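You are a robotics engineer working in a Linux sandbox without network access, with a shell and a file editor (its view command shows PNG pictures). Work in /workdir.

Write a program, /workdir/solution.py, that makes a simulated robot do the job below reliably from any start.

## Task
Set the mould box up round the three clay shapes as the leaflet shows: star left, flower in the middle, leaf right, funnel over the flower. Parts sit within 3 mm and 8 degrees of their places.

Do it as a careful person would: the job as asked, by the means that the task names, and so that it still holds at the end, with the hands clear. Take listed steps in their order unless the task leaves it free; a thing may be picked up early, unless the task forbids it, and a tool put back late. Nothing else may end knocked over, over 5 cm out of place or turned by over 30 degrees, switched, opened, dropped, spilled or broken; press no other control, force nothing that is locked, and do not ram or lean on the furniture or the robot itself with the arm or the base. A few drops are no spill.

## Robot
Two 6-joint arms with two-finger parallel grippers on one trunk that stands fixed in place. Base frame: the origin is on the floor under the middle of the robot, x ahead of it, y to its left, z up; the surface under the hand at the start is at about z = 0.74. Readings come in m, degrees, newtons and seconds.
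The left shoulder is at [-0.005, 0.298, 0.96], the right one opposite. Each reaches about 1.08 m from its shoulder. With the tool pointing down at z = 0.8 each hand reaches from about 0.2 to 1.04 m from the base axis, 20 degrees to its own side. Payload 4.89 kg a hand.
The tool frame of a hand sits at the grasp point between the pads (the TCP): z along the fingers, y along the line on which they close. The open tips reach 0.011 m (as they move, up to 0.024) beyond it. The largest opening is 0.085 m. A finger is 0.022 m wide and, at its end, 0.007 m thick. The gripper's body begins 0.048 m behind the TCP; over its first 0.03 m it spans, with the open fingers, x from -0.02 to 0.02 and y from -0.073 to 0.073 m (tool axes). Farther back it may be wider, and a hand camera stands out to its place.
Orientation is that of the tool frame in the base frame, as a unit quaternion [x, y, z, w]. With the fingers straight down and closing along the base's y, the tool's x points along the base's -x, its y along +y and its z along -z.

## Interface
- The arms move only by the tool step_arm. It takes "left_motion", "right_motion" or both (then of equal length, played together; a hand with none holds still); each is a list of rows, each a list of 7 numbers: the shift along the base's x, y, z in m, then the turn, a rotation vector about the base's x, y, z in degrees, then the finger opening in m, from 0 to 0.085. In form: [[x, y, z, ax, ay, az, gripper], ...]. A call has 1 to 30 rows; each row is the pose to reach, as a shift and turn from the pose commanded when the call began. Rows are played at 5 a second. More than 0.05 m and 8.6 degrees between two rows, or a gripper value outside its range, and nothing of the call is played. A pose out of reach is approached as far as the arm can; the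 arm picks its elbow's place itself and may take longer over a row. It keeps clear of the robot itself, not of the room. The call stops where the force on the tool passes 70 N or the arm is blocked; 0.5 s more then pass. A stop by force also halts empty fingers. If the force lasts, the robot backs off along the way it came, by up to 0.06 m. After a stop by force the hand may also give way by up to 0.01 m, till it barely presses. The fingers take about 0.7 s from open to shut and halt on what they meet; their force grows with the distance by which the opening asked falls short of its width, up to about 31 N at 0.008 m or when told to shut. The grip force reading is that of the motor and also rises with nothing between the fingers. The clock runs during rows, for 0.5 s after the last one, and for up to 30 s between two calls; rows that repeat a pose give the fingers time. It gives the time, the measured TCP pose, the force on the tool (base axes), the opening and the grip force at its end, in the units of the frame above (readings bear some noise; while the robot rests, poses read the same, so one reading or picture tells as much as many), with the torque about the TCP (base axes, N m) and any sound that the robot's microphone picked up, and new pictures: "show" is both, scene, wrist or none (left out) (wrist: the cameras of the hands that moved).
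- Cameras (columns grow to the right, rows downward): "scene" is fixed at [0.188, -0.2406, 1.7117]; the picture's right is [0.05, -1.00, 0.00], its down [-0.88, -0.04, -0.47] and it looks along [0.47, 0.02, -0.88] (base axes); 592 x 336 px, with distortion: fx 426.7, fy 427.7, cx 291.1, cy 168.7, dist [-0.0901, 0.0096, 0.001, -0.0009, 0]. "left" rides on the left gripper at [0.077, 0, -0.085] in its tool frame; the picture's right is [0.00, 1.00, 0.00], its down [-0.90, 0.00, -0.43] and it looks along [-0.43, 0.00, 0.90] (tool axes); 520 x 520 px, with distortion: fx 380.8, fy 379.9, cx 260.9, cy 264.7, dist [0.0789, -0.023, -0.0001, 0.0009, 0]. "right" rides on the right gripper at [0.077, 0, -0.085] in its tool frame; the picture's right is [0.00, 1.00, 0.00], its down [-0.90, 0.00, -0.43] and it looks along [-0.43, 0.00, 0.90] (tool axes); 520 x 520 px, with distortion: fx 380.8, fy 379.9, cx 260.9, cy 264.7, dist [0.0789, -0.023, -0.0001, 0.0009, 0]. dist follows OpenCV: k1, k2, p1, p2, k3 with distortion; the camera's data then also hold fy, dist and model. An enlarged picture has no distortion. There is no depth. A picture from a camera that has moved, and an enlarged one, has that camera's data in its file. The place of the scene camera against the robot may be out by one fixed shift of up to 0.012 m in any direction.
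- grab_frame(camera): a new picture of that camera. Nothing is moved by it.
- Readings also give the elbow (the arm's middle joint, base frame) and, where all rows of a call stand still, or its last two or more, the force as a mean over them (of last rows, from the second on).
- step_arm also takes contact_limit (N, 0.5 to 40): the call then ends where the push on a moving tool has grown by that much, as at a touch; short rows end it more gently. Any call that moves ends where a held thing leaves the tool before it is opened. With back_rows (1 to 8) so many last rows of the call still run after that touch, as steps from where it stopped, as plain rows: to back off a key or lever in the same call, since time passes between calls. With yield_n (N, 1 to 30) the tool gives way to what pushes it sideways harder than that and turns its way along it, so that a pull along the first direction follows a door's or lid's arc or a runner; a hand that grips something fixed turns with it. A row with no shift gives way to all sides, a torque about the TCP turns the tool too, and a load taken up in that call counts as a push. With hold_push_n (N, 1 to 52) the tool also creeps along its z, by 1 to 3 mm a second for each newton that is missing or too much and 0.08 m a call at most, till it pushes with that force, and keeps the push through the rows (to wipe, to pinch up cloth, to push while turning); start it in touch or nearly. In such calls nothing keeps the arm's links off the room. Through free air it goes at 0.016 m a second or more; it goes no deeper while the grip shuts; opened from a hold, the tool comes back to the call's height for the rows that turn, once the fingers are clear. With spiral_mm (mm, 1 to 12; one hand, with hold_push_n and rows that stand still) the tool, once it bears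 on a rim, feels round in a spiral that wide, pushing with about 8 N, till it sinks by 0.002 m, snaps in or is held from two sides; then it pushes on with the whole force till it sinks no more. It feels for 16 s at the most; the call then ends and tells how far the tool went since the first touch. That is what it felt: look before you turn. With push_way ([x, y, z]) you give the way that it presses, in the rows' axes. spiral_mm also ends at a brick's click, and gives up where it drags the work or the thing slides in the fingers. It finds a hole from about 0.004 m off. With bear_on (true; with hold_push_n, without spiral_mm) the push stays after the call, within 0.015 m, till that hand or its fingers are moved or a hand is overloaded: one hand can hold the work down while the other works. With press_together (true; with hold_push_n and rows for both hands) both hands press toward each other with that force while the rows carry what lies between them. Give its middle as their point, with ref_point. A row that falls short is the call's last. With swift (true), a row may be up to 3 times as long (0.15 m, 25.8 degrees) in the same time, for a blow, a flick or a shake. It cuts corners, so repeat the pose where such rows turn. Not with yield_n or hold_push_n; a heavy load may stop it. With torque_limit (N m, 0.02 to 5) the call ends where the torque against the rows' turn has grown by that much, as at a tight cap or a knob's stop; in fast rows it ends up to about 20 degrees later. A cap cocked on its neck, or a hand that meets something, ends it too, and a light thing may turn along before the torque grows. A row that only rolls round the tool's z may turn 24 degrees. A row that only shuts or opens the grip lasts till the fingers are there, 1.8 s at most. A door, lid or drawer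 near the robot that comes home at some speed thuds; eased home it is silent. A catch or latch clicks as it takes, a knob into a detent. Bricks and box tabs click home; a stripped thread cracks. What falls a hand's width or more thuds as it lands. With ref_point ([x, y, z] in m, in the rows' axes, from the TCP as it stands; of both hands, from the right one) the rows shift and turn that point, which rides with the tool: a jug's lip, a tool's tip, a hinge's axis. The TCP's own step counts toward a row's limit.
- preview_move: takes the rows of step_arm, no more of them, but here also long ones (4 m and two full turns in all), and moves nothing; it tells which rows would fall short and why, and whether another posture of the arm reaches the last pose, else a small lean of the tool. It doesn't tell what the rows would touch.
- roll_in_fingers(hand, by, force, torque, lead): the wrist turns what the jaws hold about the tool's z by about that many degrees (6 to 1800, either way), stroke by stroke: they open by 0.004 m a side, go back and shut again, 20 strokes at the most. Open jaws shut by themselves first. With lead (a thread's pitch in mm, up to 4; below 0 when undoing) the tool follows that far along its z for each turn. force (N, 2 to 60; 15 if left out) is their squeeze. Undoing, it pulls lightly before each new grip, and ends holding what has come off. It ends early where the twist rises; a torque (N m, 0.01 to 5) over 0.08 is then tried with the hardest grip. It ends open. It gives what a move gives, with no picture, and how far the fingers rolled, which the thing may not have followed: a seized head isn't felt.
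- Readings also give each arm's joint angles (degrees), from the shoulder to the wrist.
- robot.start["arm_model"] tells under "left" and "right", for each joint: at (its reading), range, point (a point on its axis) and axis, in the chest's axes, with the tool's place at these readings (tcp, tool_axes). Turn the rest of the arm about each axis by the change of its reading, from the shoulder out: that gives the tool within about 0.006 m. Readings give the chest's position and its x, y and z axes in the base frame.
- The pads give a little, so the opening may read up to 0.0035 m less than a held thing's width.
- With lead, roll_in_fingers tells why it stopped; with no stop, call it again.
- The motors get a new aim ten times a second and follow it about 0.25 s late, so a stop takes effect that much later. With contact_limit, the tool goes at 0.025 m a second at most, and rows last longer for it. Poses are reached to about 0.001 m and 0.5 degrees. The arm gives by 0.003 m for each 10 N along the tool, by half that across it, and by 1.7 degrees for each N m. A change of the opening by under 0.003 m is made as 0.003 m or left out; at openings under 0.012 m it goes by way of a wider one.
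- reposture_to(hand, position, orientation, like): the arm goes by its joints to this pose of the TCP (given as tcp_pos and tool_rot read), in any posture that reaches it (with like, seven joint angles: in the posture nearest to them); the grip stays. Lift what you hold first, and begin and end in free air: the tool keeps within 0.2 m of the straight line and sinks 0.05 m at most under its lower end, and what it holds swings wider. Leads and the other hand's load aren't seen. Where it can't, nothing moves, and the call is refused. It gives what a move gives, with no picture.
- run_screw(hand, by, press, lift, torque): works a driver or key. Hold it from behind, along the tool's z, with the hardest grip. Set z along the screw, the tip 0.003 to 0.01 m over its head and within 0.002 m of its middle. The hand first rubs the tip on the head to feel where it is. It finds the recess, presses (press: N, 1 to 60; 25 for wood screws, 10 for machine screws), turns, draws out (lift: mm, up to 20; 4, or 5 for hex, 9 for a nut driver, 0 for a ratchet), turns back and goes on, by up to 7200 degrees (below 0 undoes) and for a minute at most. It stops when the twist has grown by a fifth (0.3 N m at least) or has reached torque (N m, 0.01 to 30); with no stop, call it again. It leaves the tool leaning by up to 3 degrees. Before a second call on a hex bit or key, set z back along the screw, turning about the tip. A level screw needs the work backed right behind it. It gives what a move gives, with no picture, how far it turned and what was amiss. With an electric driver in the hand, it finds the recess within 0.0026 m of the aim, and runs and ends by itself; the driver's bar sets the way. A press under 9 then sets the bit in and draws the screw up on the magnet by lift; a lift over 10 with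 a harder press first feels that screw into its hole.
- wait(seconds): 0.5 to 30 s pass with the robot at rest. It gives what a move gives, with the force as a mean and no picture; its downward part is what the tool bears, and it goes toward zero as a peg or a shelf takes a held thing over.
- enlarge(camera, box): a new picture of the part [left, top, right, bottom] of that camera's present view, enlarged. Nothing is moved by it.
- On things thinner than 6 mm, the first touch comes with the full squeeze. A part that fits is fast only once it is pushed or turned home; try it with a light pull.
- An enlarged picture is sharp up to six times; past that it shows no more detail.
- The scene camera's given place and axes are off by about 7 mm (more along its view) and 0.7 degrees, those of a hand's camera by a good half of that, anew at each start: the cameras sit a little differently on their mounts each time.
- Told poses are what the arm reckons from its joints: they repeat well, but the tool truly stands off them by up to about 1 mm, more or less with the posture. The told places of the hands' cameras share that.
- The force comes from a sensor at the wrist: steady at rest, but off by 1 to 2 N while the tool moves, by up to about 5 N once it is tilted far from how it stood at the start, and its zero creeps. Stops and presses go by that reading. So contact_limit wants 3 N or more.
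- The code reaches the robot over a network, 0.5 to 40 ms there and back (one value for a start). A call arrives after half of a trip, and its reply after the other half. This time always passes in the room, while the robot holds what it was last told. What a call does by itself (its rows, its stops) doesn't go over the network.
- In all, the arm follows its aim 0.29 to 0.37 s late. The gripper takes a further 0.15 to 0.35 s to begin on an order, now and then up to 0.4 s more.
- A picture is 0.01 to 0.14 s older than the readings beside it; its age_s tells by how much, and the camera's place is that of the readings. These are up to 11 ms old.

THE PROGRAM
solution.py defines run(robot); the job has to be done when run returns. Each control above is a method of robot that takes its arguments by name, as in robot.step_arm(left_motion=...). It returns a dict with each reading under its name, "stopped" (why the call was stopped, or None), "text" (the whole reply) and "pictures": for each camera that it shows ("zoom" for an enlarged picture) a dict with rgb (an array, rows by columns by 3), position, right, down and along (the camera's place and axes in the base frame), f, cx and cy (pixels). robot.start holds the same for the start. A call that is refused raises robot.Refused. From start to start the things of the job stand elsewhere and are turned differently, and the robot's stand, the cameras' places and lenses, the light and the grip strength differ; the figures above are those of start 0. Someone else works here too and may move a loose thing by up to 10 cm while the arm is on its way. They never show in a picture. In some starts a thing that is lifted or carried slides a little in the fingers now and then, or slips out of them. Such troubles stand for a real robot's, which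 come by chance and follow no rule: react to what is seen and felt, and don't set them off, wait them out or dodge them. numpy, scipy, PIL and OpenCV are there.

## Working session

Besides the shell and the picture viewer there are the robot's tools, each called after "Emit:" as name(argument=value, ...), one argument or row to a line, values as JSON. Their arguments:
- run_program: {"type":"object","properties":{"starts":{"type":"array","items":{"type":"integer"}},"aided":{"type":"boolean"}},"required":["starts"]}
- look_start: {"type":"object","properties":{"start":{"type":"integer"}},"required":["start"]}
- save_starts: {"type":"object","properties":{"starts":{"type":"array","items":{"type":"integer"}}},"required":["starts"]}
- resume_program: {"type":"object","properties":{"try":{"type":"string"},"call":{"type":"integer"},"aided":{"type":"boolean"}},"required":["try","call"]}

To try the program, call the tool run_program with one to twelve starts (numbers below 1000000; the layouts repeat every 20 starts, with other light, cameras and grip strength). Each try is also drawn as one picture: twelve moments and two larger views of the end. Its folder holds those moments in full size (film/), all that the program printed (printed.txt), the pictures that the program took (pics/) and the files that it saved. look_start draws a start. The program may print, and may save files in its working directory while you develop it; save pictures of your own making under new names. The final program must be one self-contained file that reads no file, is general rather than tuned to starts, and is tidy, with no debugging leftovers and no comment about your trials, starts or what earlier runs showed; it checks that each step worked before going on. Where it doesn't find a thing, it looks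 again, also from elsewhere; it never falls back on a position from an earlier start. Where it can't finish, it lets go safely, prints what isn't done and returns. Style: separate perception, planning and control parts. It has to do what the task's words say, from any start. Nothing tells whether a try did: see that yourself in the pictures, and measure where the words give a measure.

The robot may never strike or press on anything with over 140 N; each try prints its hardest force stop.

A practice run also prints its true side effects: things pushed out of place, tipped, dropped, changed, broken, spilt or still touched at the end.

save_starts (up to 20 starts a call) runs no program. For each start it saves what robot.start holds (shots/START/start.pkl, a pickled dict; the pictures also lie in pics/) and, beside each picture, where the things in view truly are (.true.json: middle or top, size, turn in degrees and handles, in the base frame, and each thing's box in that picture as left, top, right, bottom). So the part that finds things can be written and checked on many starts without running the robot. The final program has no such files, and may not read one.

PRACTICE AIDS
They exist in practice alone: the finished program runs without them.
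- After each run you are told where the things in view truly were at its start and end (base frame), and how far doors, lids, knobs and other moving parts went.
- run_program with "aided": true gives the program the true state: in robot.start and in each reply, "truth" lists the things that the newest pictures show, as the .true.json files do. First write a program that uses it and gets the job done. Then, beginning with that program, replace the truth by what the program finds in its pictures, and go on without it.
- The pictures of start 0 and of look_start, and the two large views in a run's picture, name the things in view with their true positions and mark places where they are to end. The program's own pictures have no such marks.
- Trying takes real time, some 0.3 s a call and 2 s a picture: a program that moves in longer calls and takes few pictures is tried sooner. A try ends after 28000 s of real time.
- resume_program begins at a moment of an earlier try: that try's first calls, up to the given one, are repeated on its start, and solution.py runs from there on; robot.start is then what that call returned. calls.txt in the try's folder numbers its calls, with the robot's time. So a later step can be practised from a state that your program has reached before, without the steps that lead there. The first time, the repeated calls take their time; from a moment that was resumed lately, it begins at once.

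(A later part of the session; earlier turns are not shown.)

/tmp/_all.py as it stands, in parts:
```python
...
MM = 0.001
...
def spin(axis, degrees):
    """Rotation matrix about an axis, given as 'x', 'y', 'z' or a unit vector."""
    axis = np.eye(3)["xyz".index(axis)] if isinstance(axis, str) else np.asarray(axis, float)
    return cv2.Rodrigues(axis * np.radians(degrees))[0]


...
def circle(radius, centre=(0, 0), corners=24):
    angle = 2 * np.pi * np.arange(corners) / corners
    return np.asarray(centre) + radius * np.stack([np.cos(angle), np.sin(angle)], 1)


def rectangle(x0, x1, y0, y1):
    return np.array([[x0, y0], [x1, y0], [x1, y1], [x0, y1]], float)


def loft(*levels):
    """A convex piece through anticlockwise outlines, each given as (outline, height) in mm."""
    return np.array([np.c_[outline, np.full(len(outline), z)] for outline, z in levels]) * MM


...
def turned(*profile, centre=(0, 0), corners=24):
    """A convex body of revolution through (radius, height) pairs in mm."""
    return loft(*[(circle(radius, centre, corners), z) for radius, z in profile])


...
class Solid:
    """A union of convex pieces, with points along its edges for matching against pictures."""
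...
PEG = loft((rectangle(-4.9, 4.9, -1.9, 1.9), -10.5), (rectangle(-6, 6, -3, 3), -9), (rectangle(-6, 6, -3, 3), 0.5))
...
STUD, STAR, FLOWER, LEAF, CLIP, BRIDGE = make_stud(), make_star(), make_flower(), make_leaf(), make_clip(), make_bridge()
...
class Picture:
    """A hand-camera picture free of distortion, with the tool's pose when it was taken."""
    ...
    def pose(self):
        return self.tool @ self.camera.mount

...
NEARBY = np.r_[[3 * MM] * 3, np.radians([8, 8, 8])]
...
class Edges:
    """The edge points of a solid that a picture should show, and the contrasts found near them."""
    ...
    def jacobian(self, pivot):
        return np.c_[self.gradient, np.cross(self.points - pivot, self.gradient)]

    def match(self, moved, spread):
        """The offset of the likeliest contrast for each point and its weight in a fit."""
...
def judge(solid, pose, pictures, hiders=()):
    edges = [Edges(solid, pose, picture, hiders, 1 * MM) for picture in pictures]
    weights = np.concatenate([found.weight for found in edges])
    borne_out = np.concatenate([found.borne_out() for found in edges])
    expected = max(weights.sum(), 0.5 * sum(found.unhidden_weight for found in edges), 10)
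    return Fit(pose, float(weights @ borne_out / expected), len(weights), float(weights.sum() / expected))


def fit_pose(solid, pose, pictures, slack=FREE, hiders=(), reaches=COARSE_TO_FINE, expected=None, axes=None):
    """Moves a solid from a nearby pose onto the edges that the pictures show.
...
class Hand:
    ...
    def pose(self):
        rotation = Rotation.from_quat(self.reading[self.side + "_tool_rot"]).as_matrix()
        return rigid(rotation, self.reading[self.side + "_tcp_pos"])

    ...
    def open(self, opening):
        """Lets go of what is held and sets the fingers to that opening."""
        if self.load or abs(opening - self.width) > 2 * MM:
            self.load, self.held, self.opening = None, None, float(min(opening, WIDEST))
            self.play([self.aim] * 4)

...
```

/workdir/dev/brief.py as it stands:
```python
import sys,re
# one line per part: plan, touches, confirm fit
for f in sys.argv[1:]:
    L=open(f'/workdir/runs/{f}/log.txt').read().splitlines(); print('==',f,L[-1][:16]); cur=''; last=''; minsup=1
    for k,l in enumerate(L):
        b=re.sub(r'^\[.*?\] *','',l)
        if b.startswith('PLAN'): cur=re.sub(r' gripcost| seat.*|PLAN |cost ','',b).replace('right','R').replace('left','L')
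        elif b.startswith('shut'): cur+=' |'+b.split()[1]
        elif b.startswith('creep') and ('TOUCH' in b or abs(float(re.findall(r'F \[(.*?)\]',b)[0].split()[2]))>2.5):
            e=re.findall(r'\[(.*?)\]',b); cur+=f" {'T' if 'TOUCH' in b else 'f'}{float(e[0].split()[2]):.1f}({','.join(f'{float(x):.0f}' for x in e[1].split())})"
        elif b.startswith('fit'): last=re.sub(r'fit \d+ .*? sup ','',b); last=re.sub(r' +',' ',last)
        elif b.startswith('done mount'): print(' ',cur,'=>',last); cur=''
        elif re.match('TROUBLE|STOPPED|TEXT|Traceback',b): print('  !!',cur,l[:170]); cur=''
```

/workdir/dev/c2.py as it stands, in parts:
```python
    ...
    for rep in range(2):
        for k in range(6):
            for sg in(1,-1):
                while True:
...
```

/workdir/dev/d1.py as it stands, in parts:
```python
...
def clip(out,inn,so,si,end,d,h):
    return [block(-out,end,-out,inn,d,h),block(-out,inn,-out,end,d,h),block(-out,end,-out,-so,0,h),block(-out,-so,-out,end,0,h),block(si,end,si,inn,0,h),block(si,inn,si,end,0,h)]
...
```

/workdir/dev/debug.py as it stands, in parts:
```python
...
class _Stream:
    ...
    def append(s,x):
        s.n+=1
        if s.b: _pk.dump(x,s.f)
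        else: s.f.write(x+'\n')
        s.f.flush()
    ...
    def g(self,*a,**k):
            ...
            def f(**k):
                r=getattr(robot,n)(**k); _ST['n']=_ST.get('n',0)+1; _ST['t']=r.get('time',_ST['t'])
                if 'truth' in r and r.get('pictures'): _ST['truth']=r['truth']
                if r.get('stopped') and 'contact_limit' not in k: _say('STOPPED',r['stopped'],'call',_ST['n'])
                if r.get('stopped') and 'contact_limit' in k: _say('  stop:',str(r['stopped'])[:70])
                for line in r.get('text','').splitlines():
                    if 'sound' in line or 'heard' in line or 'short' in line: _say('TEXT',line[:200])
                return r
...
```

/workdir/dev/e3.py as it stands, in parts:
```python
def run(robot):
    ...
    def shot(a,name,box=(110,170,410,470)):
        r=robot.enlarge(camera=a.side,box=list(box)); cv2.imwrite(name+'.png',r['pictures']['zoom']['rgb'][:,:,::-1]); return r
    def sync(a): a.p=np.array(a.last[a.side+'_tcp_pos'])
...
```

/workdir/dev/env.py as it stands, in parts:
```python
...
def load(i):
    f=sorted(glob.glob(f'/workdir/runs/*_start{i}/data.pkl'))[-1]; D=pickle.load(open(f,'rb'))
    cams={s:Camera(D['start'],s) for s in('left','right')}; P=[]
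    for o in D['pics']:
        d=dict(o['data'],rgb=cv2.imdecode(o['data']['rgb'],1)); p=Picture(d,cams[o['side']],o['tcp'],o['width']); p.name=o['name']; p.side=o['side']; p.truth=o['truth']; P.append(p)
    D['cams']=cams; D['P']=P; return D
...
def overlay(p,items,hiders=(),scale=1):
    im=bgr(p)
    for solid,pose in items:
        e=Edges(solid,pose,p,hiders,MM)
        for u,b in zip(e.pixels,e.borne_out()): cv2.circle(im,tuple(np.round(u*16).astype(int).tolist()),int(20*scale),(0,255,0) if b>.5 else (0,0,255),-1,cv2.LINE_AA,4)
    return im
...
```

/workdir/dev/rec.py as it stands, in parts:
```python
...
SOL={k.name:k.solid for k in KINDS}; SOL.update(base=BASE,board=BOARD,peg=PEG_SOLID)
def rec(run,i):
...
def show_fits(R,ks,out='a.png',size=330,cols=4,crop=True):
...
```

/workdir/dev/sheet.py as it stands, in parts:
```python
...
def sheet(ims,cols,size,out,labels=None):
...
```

```bash
cd /workdir && python3 dev/brief.py 013_start{1,3,5,7,9,14,16,17,18} | grep -v "wall.*[0-9] => \|clip.*[0-9] => \|bridge.*[0-9] => " | sed 's/ n[0-9]* d//' | cut -c1-200 | grep  "T[0-9]\|!!\|==\|star\|leaf\|flower"
```

```text
== 013_start1 [898s cpu81] end
  leaf 6.8 L->R w 6/25 0.4 tilt 0/0 |5.9 |24.8 f1.1(-1,-0,3) => 0.84/1.00 [-0.1 0.1 1.4] [-0.1 -0. 0. ]
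  star 3.9 L->L w 30/30 1.5 tilt 36/0 |30.4 => 0.93/1.00 [0.5 0.2 0.3] [ 0.1 -0. 0.1]
  flower 0.9 L->L w 30/30 0.5 tilt 0/0 |30.4 => 0.80/1.00 [ 0.1 -0.1 -0.1] [-0.5 -0. -0.5]
  short wall 0.4 L->L w 6/6 0.1 tilt 1/0 |5.9 T1.9(0,0,1) => 0.99/1.00 [0.7 0.1 1. ] [ 0.9 -0.8 0.1]
== 013_start3 [861s cpu70] end
  !!  [232s cpu40] TEXT right hand out of reach, approached as far as the arm can: row 8 (row 8: the arm would meet the robot's body; short by 0.005 m and 2.0 degrees)
  star 5.4 L->L w 30/30 1.5 tilt 44/0 |30.2 => 0.85/1.00 [-0. 0.4 -0.2] [-0.5 0.2 -0. ]
  leaf 1.0 R->R w 25/25 0.5 tilt 6/0 |24.8 => 0.80/1.00 [ 0.1 -0.3 1.2] [-0.2 0. 0.4]
  flower 0.8 L->L w 30/30 0.5 tilt 0/0 |29.9 => 0.84/1.00 [-0.2 -0.1 -0.1] [-0.4 -0.2 -0.4]
  clip 0.4 L->L w 18/18 0.2 tilt 0/0 |18.0 T11.7(-0,0,1) => 0.81/1.00 [ 0.2 -0. 0.1] [-0. -0. 0.1]
== 013_start5 [843s cpu67] end
  leaf 0.7 R->R w 25/25 0.5 tilt 1/0 |24.8 f0.9(-1,-0,4) => 0.79/1.00 [ 0. -0.2 1.2] [-0. 0. 0.4]
  star 1.3 L->L w 30/30 1.1 tilt 0/0 |30.4 => 0.93/1.00 [0.1 0.1 0.1] [-0.2 -0. -0.2]
  flower 0.7 R->R w 30/30 0.5 tilt 0/0 |30.1 => 0.82/1.00 [ 0.3 -0.2 0.1] [0.4 0.1 1. ]
== 013_start7 [894s cpu75] end
  leaf 0.9 L->L w 25/25 0.5 tilt 0/0 |24.8 f1.3(-0,0,3) => 0.81/1.00 [0. 0.3 1.1] [-0.2 0.1 0.1]
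  star 1.5 R->R w 30/30 1.1 tilt 0/0 |30.3 => 0.91/1.00 [ 0.1 -0.1 0.2] [-0.1 -0. 0.4]
  flower 0.8 R->R w 30/30 0.5 tilt 0/0 |30.0 => 0.82/1.00 [-0.1 -0.1 0. ] [ 0.2 -0.2 0.8]
== 013_start9 [817s cpu69] end
  stud 1.2 L->L w 13/13 0.8 tilt 1/0 |11.9 T9.7(-0,1,0) f1.1(-0,1,3) => 0.95/1.00 [ 0.1 -0. 0.8] [1.1 0.4 0.7]
  leaf 1.9 R->R w 25/25 0.7 tilt 16/15 |24.8 T1.7(-0,-0,-0) => 0.85/1.00 [ 0.1 0.2 -0.1] [-0. 0. -0.]
  star 1.4 L->L w 30/30 1.1 tilt 0/0 |30.4 => 0.93/1.00 [-0.1 -0. 0.3] [-0.1 -0.2 0.3]
  flower 0.8 R->R w 30/30 0.5 tilt 0/0 |30.1 => 0.82/1.00 [ 0.3 -0.1 0.1] [0. 0.3 0.6]
== 013_start14 [1059s cpu95] en
  leaf 0.9 L->L w 25/25 0.5 tilt 0/0 |24.8 f1.0(-0,0,4) => 0.77/1.00 [ 0.1 -0.2 1. ] [-0.1 0.1 0.1]
  star 1.5 R->R w 30/30 1.1 tilt 0/0 |30.4 => 0.90/1.00 [ 0.1 -0.2 0.2] [0.3 0.1 0.1]
  !! flower 0.7 R->R w 30/30 0.5 tilt 0/0 |30.0 [364s cpu54] STOPPED stopped in row 19 (right hand): the held thing left the tool; the commanded pose is now the measured one call 167
  !!  [364s cpu54] TROUBLE in advance/mount/insert the flower has left the right hand
  flower 10.7 L->R w 12/33 0.9 tilt 31/0 f-0.1(-1,2,3) f-0.2(-1,2,3) |13.2 |33.2 => 0.89/1.00 [ 0.3 0.1 -0.3] [0. 0.2 0.4]
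  clip 0.5 L->L w 18/18 0.2 tilt 1/0 |18.0 T1.5(-0,0,1) => 0.95/1.00 [0.2 0.4 0.6] [ 0.3 0.2 -0.1]
  !! bridge 0.2 R->R w 46/46 0.0 tilt 0/0 [941s cpu82] TROUBLE in advance/mount/take the bridge is no longer where it was
== 013_start16 [1030s cpu87] en
  !! leaf 7.8 L->R w 12/25 0.6 tilt 21/0 |13.1 [324s cpu56] TROUBLE in advance/mount/hand_over/take the leaf is no longer where it was
  leaf 5.0 R->R w 42/42 3.2 tilt 26/15 |41.9 f1.7(-2,-0,3) => 0.93/1.00 [ 0.2 -0.2 1.2] [-0.7 0.2 -0.1]
  star 1.4 L->L w 30/30 1.1 tilt 0/0 |30.4 => 0.93/1.00 [-0.1 0. 0.2] [-0.4 0.2 0. ]
  flower 0.7 R->R w 30/30 0.5 tilt 0/0 |30.4 => 0.79/1.00 [ 0.3 -0. 0.1] [0.2 0.4 0.3]
== 013_start17 [878s cpu74] end
  leaf 5.4 R->R w 42/42 3.2 tilt 15/30 |42.0 T7.9(-2,2,-1) T1.0(-3,2,0) => 0.90/1.00 [-0.4 0.6 0.9] [ 1.4 0.3 -0. ]
  star 1.4 R->R w 30/30 1.1 tilt 1/0 |30.5 => 0.93/1.00 [-0.3 0.2 0.3] [-0.1 -0.4 0.2]
  flower 0.8 R->R w 30/30 0.5 tilt 0/0 |30.5 => 0.83/1.00 [0.2 0.2 0.2] [ 0.3 -0.1 -0.7]
== 013_start18 [890s cpu74] end
  stud 1.2 L->L w 13/13 0.8 tilt 1/0 |12.3 T9.4(1,0,0) f1.0(1,0,3) => 0.95/1.00 [0.1 0.2 0.8] [ 0.5 0.7 -0.6]
  stud 1.1 R->R w 13/13 0.8 tilt 1/0 |12.3 T9.4(-0,0,0) f1.2(-1,0,3) => 0.97/1.00 [0.2 0.1 1. ] [-0.5 0.3 2. ]
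  leaf 0.9 L->L w 25/25 0.5 tilt 1/0 |24.8 T1.0(1,0,1) => 0.75/1.00 [ 0.3 -0.2 0.8] [-0.5 0.2 0.3]
  star 1.3 R->R w 30/30 1.1 tilt 0/0 |30.4 => 0.85/1.00 [ 0.1 0.2 -0.1] [-0.3 0.2 -0.3]
  flower 0.8 R->R w 30/30 0.5 tilt 0/0 |30.1 => 0.83/1.00 [ 0.3 -0.1 0.1] [0.1 0.3 1. ]
```

```bash
cd /workdir && n=$(grep -n "TROUBLE" runs/013_start16/log.txt | head -1 | cut -d: -f1); awk -v n=$n 'NR>n-16 && NR<=n+5' runs/013_start16/log.txt | cut -c1-170; cd dev; cat > v3.py <<'E'
from rec import *
R=rec('013',16); P=R['P']
ns=[p.n for p in P if 'hand_over' in p.o['where']]; print(ns,[P[n].o['where'] for n in ns])
ks=[k for k,f in enumerate(R['fits']) if f[0]=='leaf' and ns[2]-1<=f[1][0]<=ns[3]]
ks=[ks[0],ks[1],ks[-1]]
ims,lab=show_fits(R,ks,crop=False)
p=P[ns[3]]; ims.append(overlay(p,[(LEAF.solid,R['fits'][ks[-1]][2])])); lab.append('expected')
sheet(ims,4,460,'a.png',lab)
E
python3 v3.py
```

```text
[278s cpu47]    fit 64 peg pics [45, 46, 47] sup 0.08/0.29 n35 d [0.  0.1 0.2] [-0.1  0.  -0.1]
[278s cpu47] measured right flower [ 574.  -381.1  764.9] [ 574.  -381.1  762.5] t0.2 y-94.9
[278s cpu56] PLAN leaf cost 7.8 left->right w 12/25 gripcost 0.6 tilt 21/0 seat 0 tcp [ 0.   0.  25.6]
[300s cpu56]    fit 65 leaf pics [48] sup 0.68/1.00 n124 d [-0.8 -0.4  0.4] [ 0.1 -1.3 -1.3]
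[302s cpu56]   creep  err [-0.55 -0.7  -0.3 ] 0.49 F [-0.4  0.6 -1. ] call 129
[304s cpu56]   creep  err [ 0.78  0.57 -0.08] 0.39 F [-0.5  0.1 -1.3] call 130
[306s cpu56]  shut 13.1 vs 12.5
[312s cpu56]    fit 66 leaf pics [49] sup 0.81/1.00 n42 d [ 0.2 -0.6  0.1] [ 0.6 -1.  -1.9]
[312s cpu56]    fit 67 leaf pics [49] sup 0.65/1.00 n47 d [ 0.4 -0.8  0. ] [ 1.3 -0.3 -0.6]
[312s cpu56]    fit 68 leaf pics [49] sup 0.89/1.00 n32 d [-0.2 -0.5 -0.5] [ 0.6 -1.2 -0.9]
[312s cpu56]    fit 69 leaf pics [49] sup 0.65/1.00 n49 d [-3.4  3.   1.3] [ 0.3 -1.3 -2.6]
[312s cpu56]    fit 70 leaf pics [49] sup 0.49/1.00 n59 d [ 5.3 -5.7 -2.2] [ 0.8 -1.9 -0.6]
[312s cpu56]    fit 71 leaf pics [49] sup 0.81/1.00 n24 d [-1.5  0.1 -0.5] [ 1.2  0.6 -1.9]
[312s cpu56]    fit 72 leaf pics [49] sup 0.66/1.00 n46 d [ 5.  -4.6 -2.1] [ 1.3 -0.3 -0.6]
[324s cpu56]    fit 73 leaf pics [50] sup 0.76/1.00 n116 d [-0.2  1.2 -0.7] [ 6.7  2.  18.4]
[324s cpu56] TROUBLE in advance/mount/hand_over/take the leaf is no longer where it was
[336s cpu56]   stop: stopped in row 14 (left hand): the force on the tool changed by as muc
[336s cpu56]   creep TOUCH err [-0.1   0.47 11.34] 0.16 F [-0.4 -0.3 -0.5] call 142
[340s cpu56] done put_down call 144
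[390s cpu57]    fit 74 base pics [51, 52, 53, 54, 55, 56, 57, 58, 59] sup 0.59/1.00 n6989 d [-0.5 -0.1 -0.6] [0.  0.  0.3]
[390s cpu58]    fit 75 base pics [51, 52, 53, 54, 55, 56, 57, 58, 59] sup 0.66/1.00 n6975 d [-0.7 -2.2  0.1] [-0.   0.   0.1]
[24, 25, 49, 50] ['advance/mount/hand_over/measure_load', 'advance/mount/hand_over/take', 'advance/mount/hand_over/measure_load', 'advance/mount/hand_over/take']
```

View /workdir/dev/a.png

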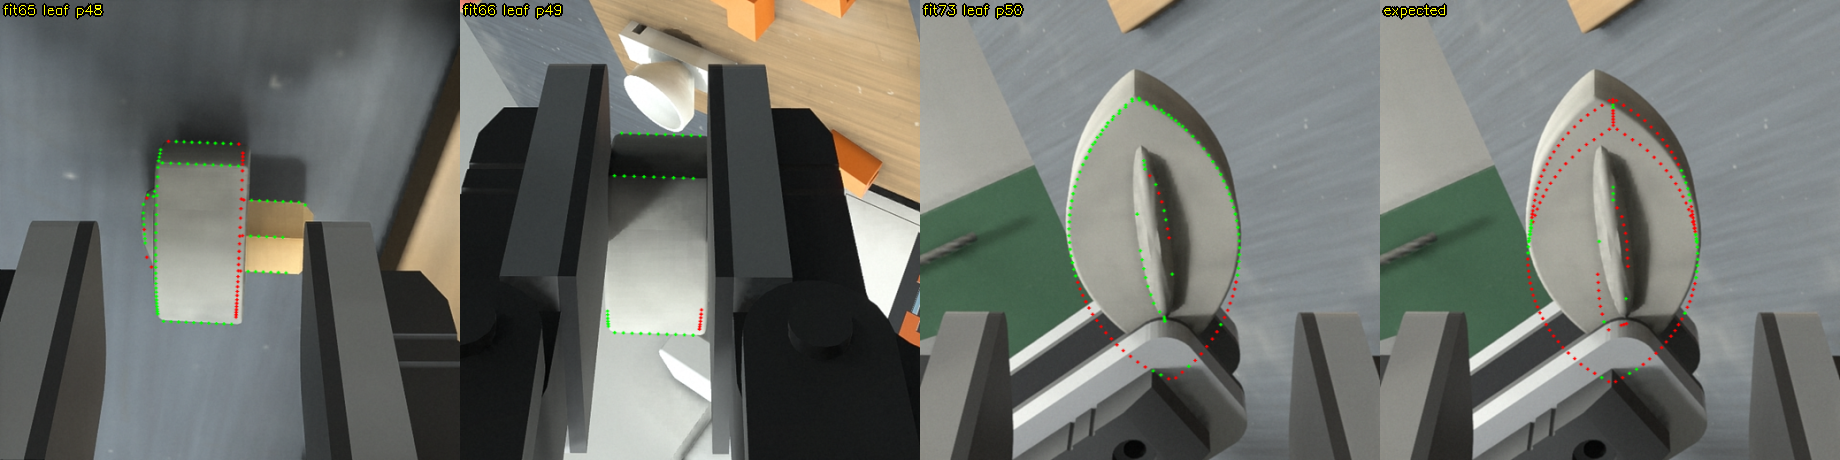

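```bash
cd /workdir/dev && cat > g1.py <<'E'
from rec import *
# collect close pictures of shapes
D=collections.defaultdict(list)
for f in sorted(glob.glob('/workdir/runs/01[23]_start*/rec.pkl')):
    run,i=f.split('/')[-2].split('_start'); R=rec(run,i); seen=set()
    for name,pics,p0,p1 in R['fits'][::-1]:
        if name in('leaf','star','flower') and len(pics)==2 and R['P'][pics[0]].o['where'].endswith('measure') and (name,pics[0]) not in seen:
            seen.add((name,pics[0])); ps=[R['P'][k] for k in pics]
            if judge(SOL[name],p1,ps).support>.6:
                D[name].append((p1,[dict(mount=p.camera.mount,tool=p.tool,f=p.f,centre=p.centre,opening=p.opening,jpg=p.o['jpg']) for p in ps]))
    del R
pickle.dump(D,open('shapes2.pkl','wb')); print({k:len(v) for k,v in D.items()})
E
python3 g1.py; cat > g2.py <<'E'
from rec import *
import types
name=sys.argv[1]; D=pickle.load(open('shapes2.pkl','rb'))[name]
def mk(o):
    p=Picture.__new__(Picture); p.camera=types.SimpleNamespace(mount=o['mount']); p.opening=o['opening']; p.tool=o['tool']; p.f=o['f']; p.centre=o['centre']; p.rgb=cv2.imdecode(o['jpg'],1); p.size=np.array(p.rgb.shape[1::-1]); return p
D=[(pose,[mk(o) for o in os_]) for pose,os_ in D]
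def leaf(q):
    L,W,top,bot,rl,rw,rl2,rw2,rh,pz=q; along=np.linspace(-L,L,15)[:-1]; r=(L*L+W*W)/(2*W); arc=np.c_[along,r-W-np.sqrt(r*r-along**2)]; o=np.vstack([arc,-arc])
    rib=loft((circle(1,corners=12)*[rl,rw],top-.5),(circle(1,corners=12)*[rl2,rw2],rh))
    return Solid([loft((o,bot),(o,top)),rib,PEG],1.2*MM)
q=np.array([21,12.35,12.1,.4,12.2,4.6,10.6,2.2,14.6,0]); make=leaf
# linear shape fit: residual derivative by finite difference of edge points along the normal
poses=[d[0] for d in D]
for it in range(5):
    S=make(q); n=9; A=np.eye(n)/1.0**2; b=np.zeros(n); sup=[]
    V=[]
    for j in range(n):
        q2=q.copy(); q2[j]+=.02; S2=make(q2)
        from scipy.spatial import cKDTree
        d,idx=cKDTree(np.c_[S2.points,S2.tangents*.003]).query(np.c_[S.points,S.tangents*.003]); v=(S2.points[idx]-S.points); v-=S.tangents*np.sum(v*S.tangents,1,keepdims=True); v[np.linalg.norm(v,axis=1)>.06*MM]=0; V.append(v/.02)
    V=np.array(V)
    for k,(_,ps) in enumerate(D):
        f=fit_pose(S,poses[k],ps,NEARBY,(),[1.5*MM,1*MM,.7*MM]); poses[k]=f.pose; sup.append(f.support)
        H=np.zeros((n+6,n+6)); g=np.zeros(n+6); H[n:,n:]=np.diag(1/NEARBY**2)
        for p in ps:
            e=Edges(S,f.pose,p,(),1.2*MM); off,w=e.match(np.zeros(len(e.points)),.6*MM)
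            J=np.c_[np.einsum('jpk,pk->pj',V[:,e.index]@f.pose[:3,:3].T,e.gradient),e.jacobian(f.pose[:3,3])]
            H+=J.T@(J*w[:,None]); g+=J.T@(w*off)
        K=H[:n,n:]@np.linalg.inv(H[n:,n:]); A+=H[:n,:n]-K@H[n:,:n]; b+=g[:n]-K@g[n:]
    print(it,q.round(2),np.mean(sup).round(3)); q[:n]+=np.clip(1.5*np.linalg.solve(A,b),-.5,.5)
print(q.round(2))
ims=[overlay(p,[(S,poses[k])],scale=1.5) for k in range(0,len(D),2) for p in D[k][1][:1]][:10]
sheet(ims,5,390,'a.png',['']*len(ims))
E
python3 g2.py leaf
```

```text
{'flower': 23, 'leaf': 22, 'star': 24}
0 [21.   12.35 12.1   0.4  12.2   4.6  10.6   2.2  14.6   0.  ] 0.8
1 [21.05 12.33 12.28 -0.1  11.83  4.31 11.04  2.18 14.32  0.  ] 0.86
2 [21.02 12.29 12.32 -0.31 11.66  4.27 11.25  2.18 14.21  0.  ] 0.872
3 [21.02 12.28 12.36 -0.29 11.72  3.82 11.3   2.15 14.24  0.  ] 0.869
4 [21.02 12.28 12.35 -0.3  11.78  3.52 11.36  2.13 14.23  0.  ] 0.866
[21.02 12.28 12.35 -0.29 11.81  3.02 11.46  2.11 14.23  0.  ]
```

View /workdir/dev/a.png

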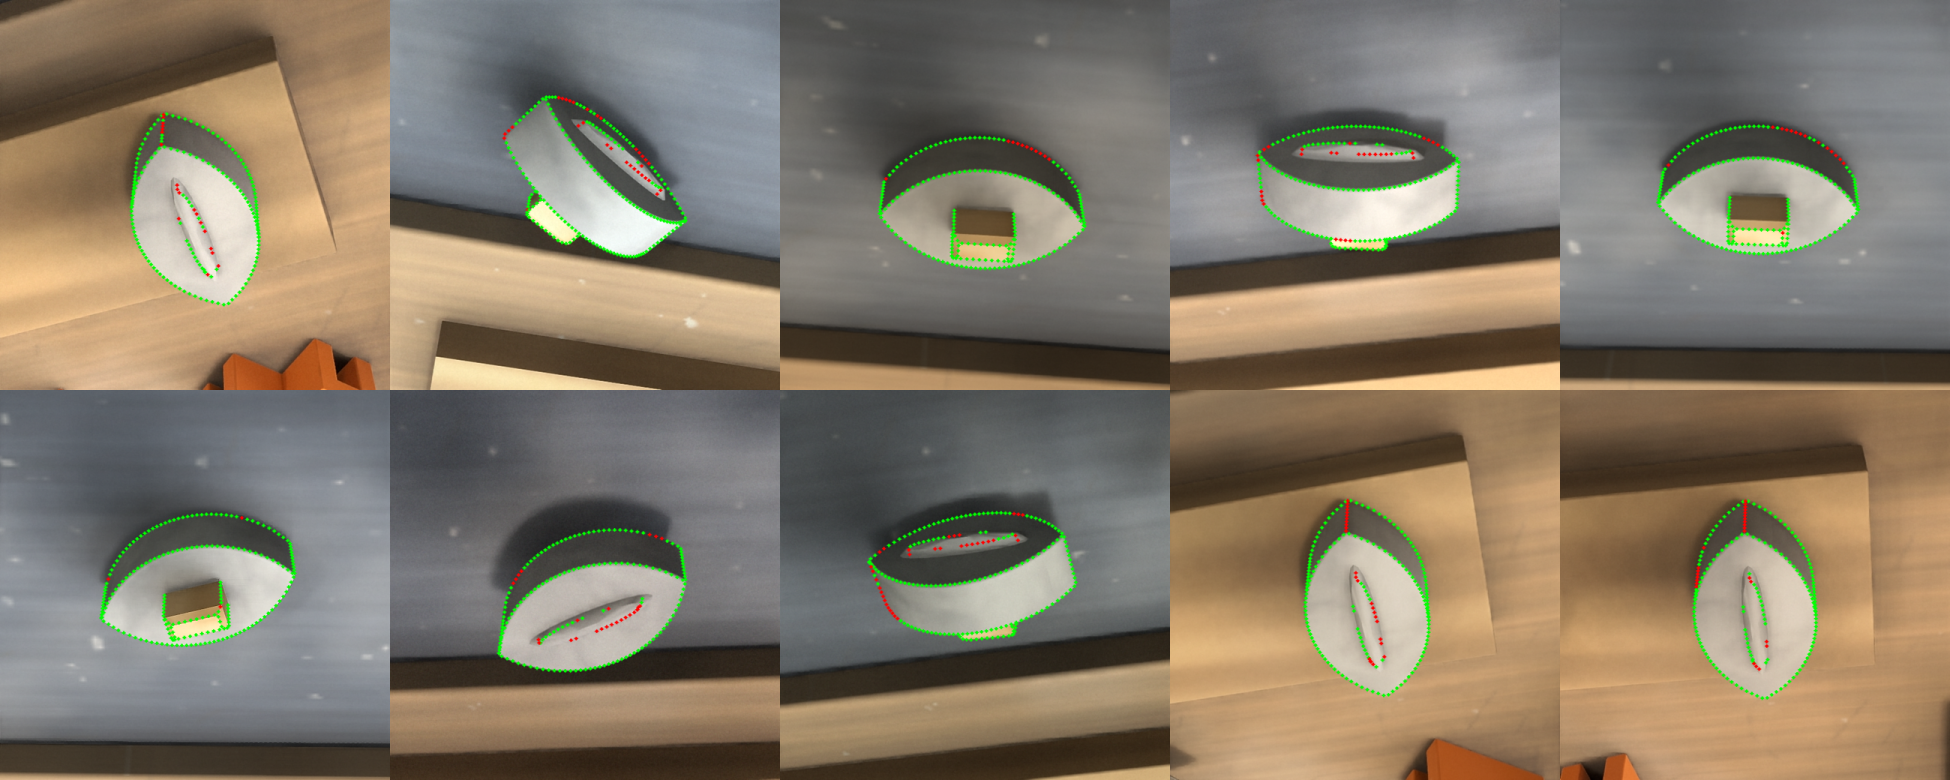

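```bash
cd /workdir/dev && python3 - <<'E'
s=open('g2.py').read()
a=s.index('def leaf(q)'); b=s.index('# linear shape')
s=s[:a]+'''def peg(q): return loft((rectangle(-q[2],q[2],-q[3],q[3]),q[0]),(rectangle(-6,6,-3,3),q[1]),(rectangle(-6,6,-3,3),.7))
def leaf(q):
    L,W,top,rl,rw,rl2,rw2,rh=q[4:]; along=np.linspace(-L,L,15)[:-1]; r=(L*L+W*W)/(2*W); arc=np.c_[along,r-W-np.sqrt(r*r-along**2)]; o=np.vstack([arc,-arc])
    rib=loft((circle(1,corners=12)*[rl,rw],top-.1),(circle(1,corners=12)*[rl2,rw2],rh))
    return Solid([loft((o,.15),(o,top)),rib,peg(q)],1.2*MM)
def boss(top,q): return turned((q[0],top-.1),(q[1],q[2]),(2.5,q[3]))
def star(q):
    tip,inner,top=q[4:7]; ray=np.array([[0,0],[inner*.866,-inner/2],[tip,0],[inner*.866,inner/2]])
    return Solid([loft((ray@spin('z',60*k)[:2,:2].T,.15),(ray@spin('z',60*k)[:2,:2].T,top)) for k in range(6)]+[boss(top,q[7:]),peg(q)],1.2*MM)
def flower(q):
    r,c,top=q[4:7]; O=[circle(r,c*spin('z',30+60*k)[:2,0],18) for k in range(6)]+[circle(10,corners=6)]
    return Solid([loft((o,.15),(o,top)) for o in O]+[boss(top,q[7:]),peg(q)],1.2*MM)
make=globals()[name]
q=np.array([-10,-8.5,4.9,1.9]+dict(leaf=[21,12.3,12.8,12.5,2.4,10.5,1.2,14.6],star=[16.9,10.45,12.7,5.8,5,14.8,15.6],flower=[5.8,10.7,12.7,5.8,5,14.8,15.6])[name],float)
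'''+s[b:]
s=s.replace('n=9;','n=len(q);').replace("'a.png'","name+'.png'").replace('[:10]','[:5]').replace('range(5):\n    S=','range(6):\n    S=').replace('1.5*np.linalg','1.2*np.linalg')
open('g2.py','w').write(s)
E
(python3 g2.py star > o1.txt; python3 g2.py leaf >> o1.txt) & python3 g2.py flower > o2.txt; wait; cat o1.txt o2.txt; python3 -c "
import cv2,numpy as np
cv2.imwrite('a.png',np.vstack([cv2.imread(n+'.png') for n in('star','flower','leaf')]))"
```

```text
0 [-10.    -8.5    4.9    1.9   16.9   10.45  12.7    5.8    5.    14.8   15.6 ] 0.764
1 [-10.31  -8.85   4.86   1.86  16.86  10.44  12.23   5.72   5.    14.79  15.35] 0.822
2 [-10.63  -9.17   4.83   1.87  16.86  10.43  11.75   5.75   5.02  14.39  15.35] 0.858
3 [-10.83  -9.27   4.83   1.89  16.86  10.44  11.5    5.87   5.03  14.17  15.12] 0.864
4 [-10.94  -9.31   4.82   1.87  16.87  10.44  11.45   6.     5.04  14.13  15.04] 0.863
5 [-10.98  -9.31   4.82   1.87  16.87  10.45  11.43   6.07   5.04  14.13  15.02] 0.863
[-11.    -9.31   4.82   1.86  16.87  10.45  11.42   6.11   5.04  14.13  15.02]
0 [-10.   -8.5   4.9   1.9  21.   12.3  12.8  12.5   2.4  10.5   1.2  14.6] 0.857
1 [-10.09  -8.53   4.8    1.85  21.02  12.29  12.8   12.     2.29  11.     1.19  14.66] 0.854
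2 [-10.09  -8.57   4.8    1.84  21.02  12.28  12.81  11.69   2.79  11.5    1.19  14.77] 0.861
3 [-10.09  -8.58   4.8    1.84  21.02  12.28  12.8   11.57   2.93  12.     1.2   14.82] 0.863
4 [-10.09  -8.58   4.8    1.84  21.02  12.28  12.8   11.52   2.98  12.34   1.22  14.86] 0.866
5 [-10.09  -8.58   4.8    1.84  21.02  12.28  12.8   11.77   2.85  12.34   1.28  14.86] 0.868
[-10.09  -8.58   4.8    1.84  21.02  12.28  12.8   11.93   2.8   12.37   1.31  14.85]
0 [-10.   -8.5   4.9   1.9   5.8  10.7  12.7   5.8   5.   14.8  15.6] 0.709
1 [-10.44  -8.71   4.95   1.91   5.72  10.75  12.2    5.68   4.99  14.56  15.42] 0.773
2 [-10.64  -8.84   4.95   1.93   5.69  10.8   11.75   5.62   5.01  14.31  15.29] 0.804
3 [-10.76  -8.95   4.97   1.98   5.67  10.84  11.52   5.58   5.01  14.15  15.21] 0.805
4 [-10.81  -8.93   4.98   1.99   5.66  10.86  11.44   5.51   5.02  14.1   15.17] 0.771
5 [-10.84  -9.18   4.96   1.95   5.66  10.86  11.42   5.39   5.02  14.09  15.13] 0.77
[-10.86  -9.17   4.92   1.98   5.66  10.87  11.4    5.15   5.03  14.08  15.11]
```

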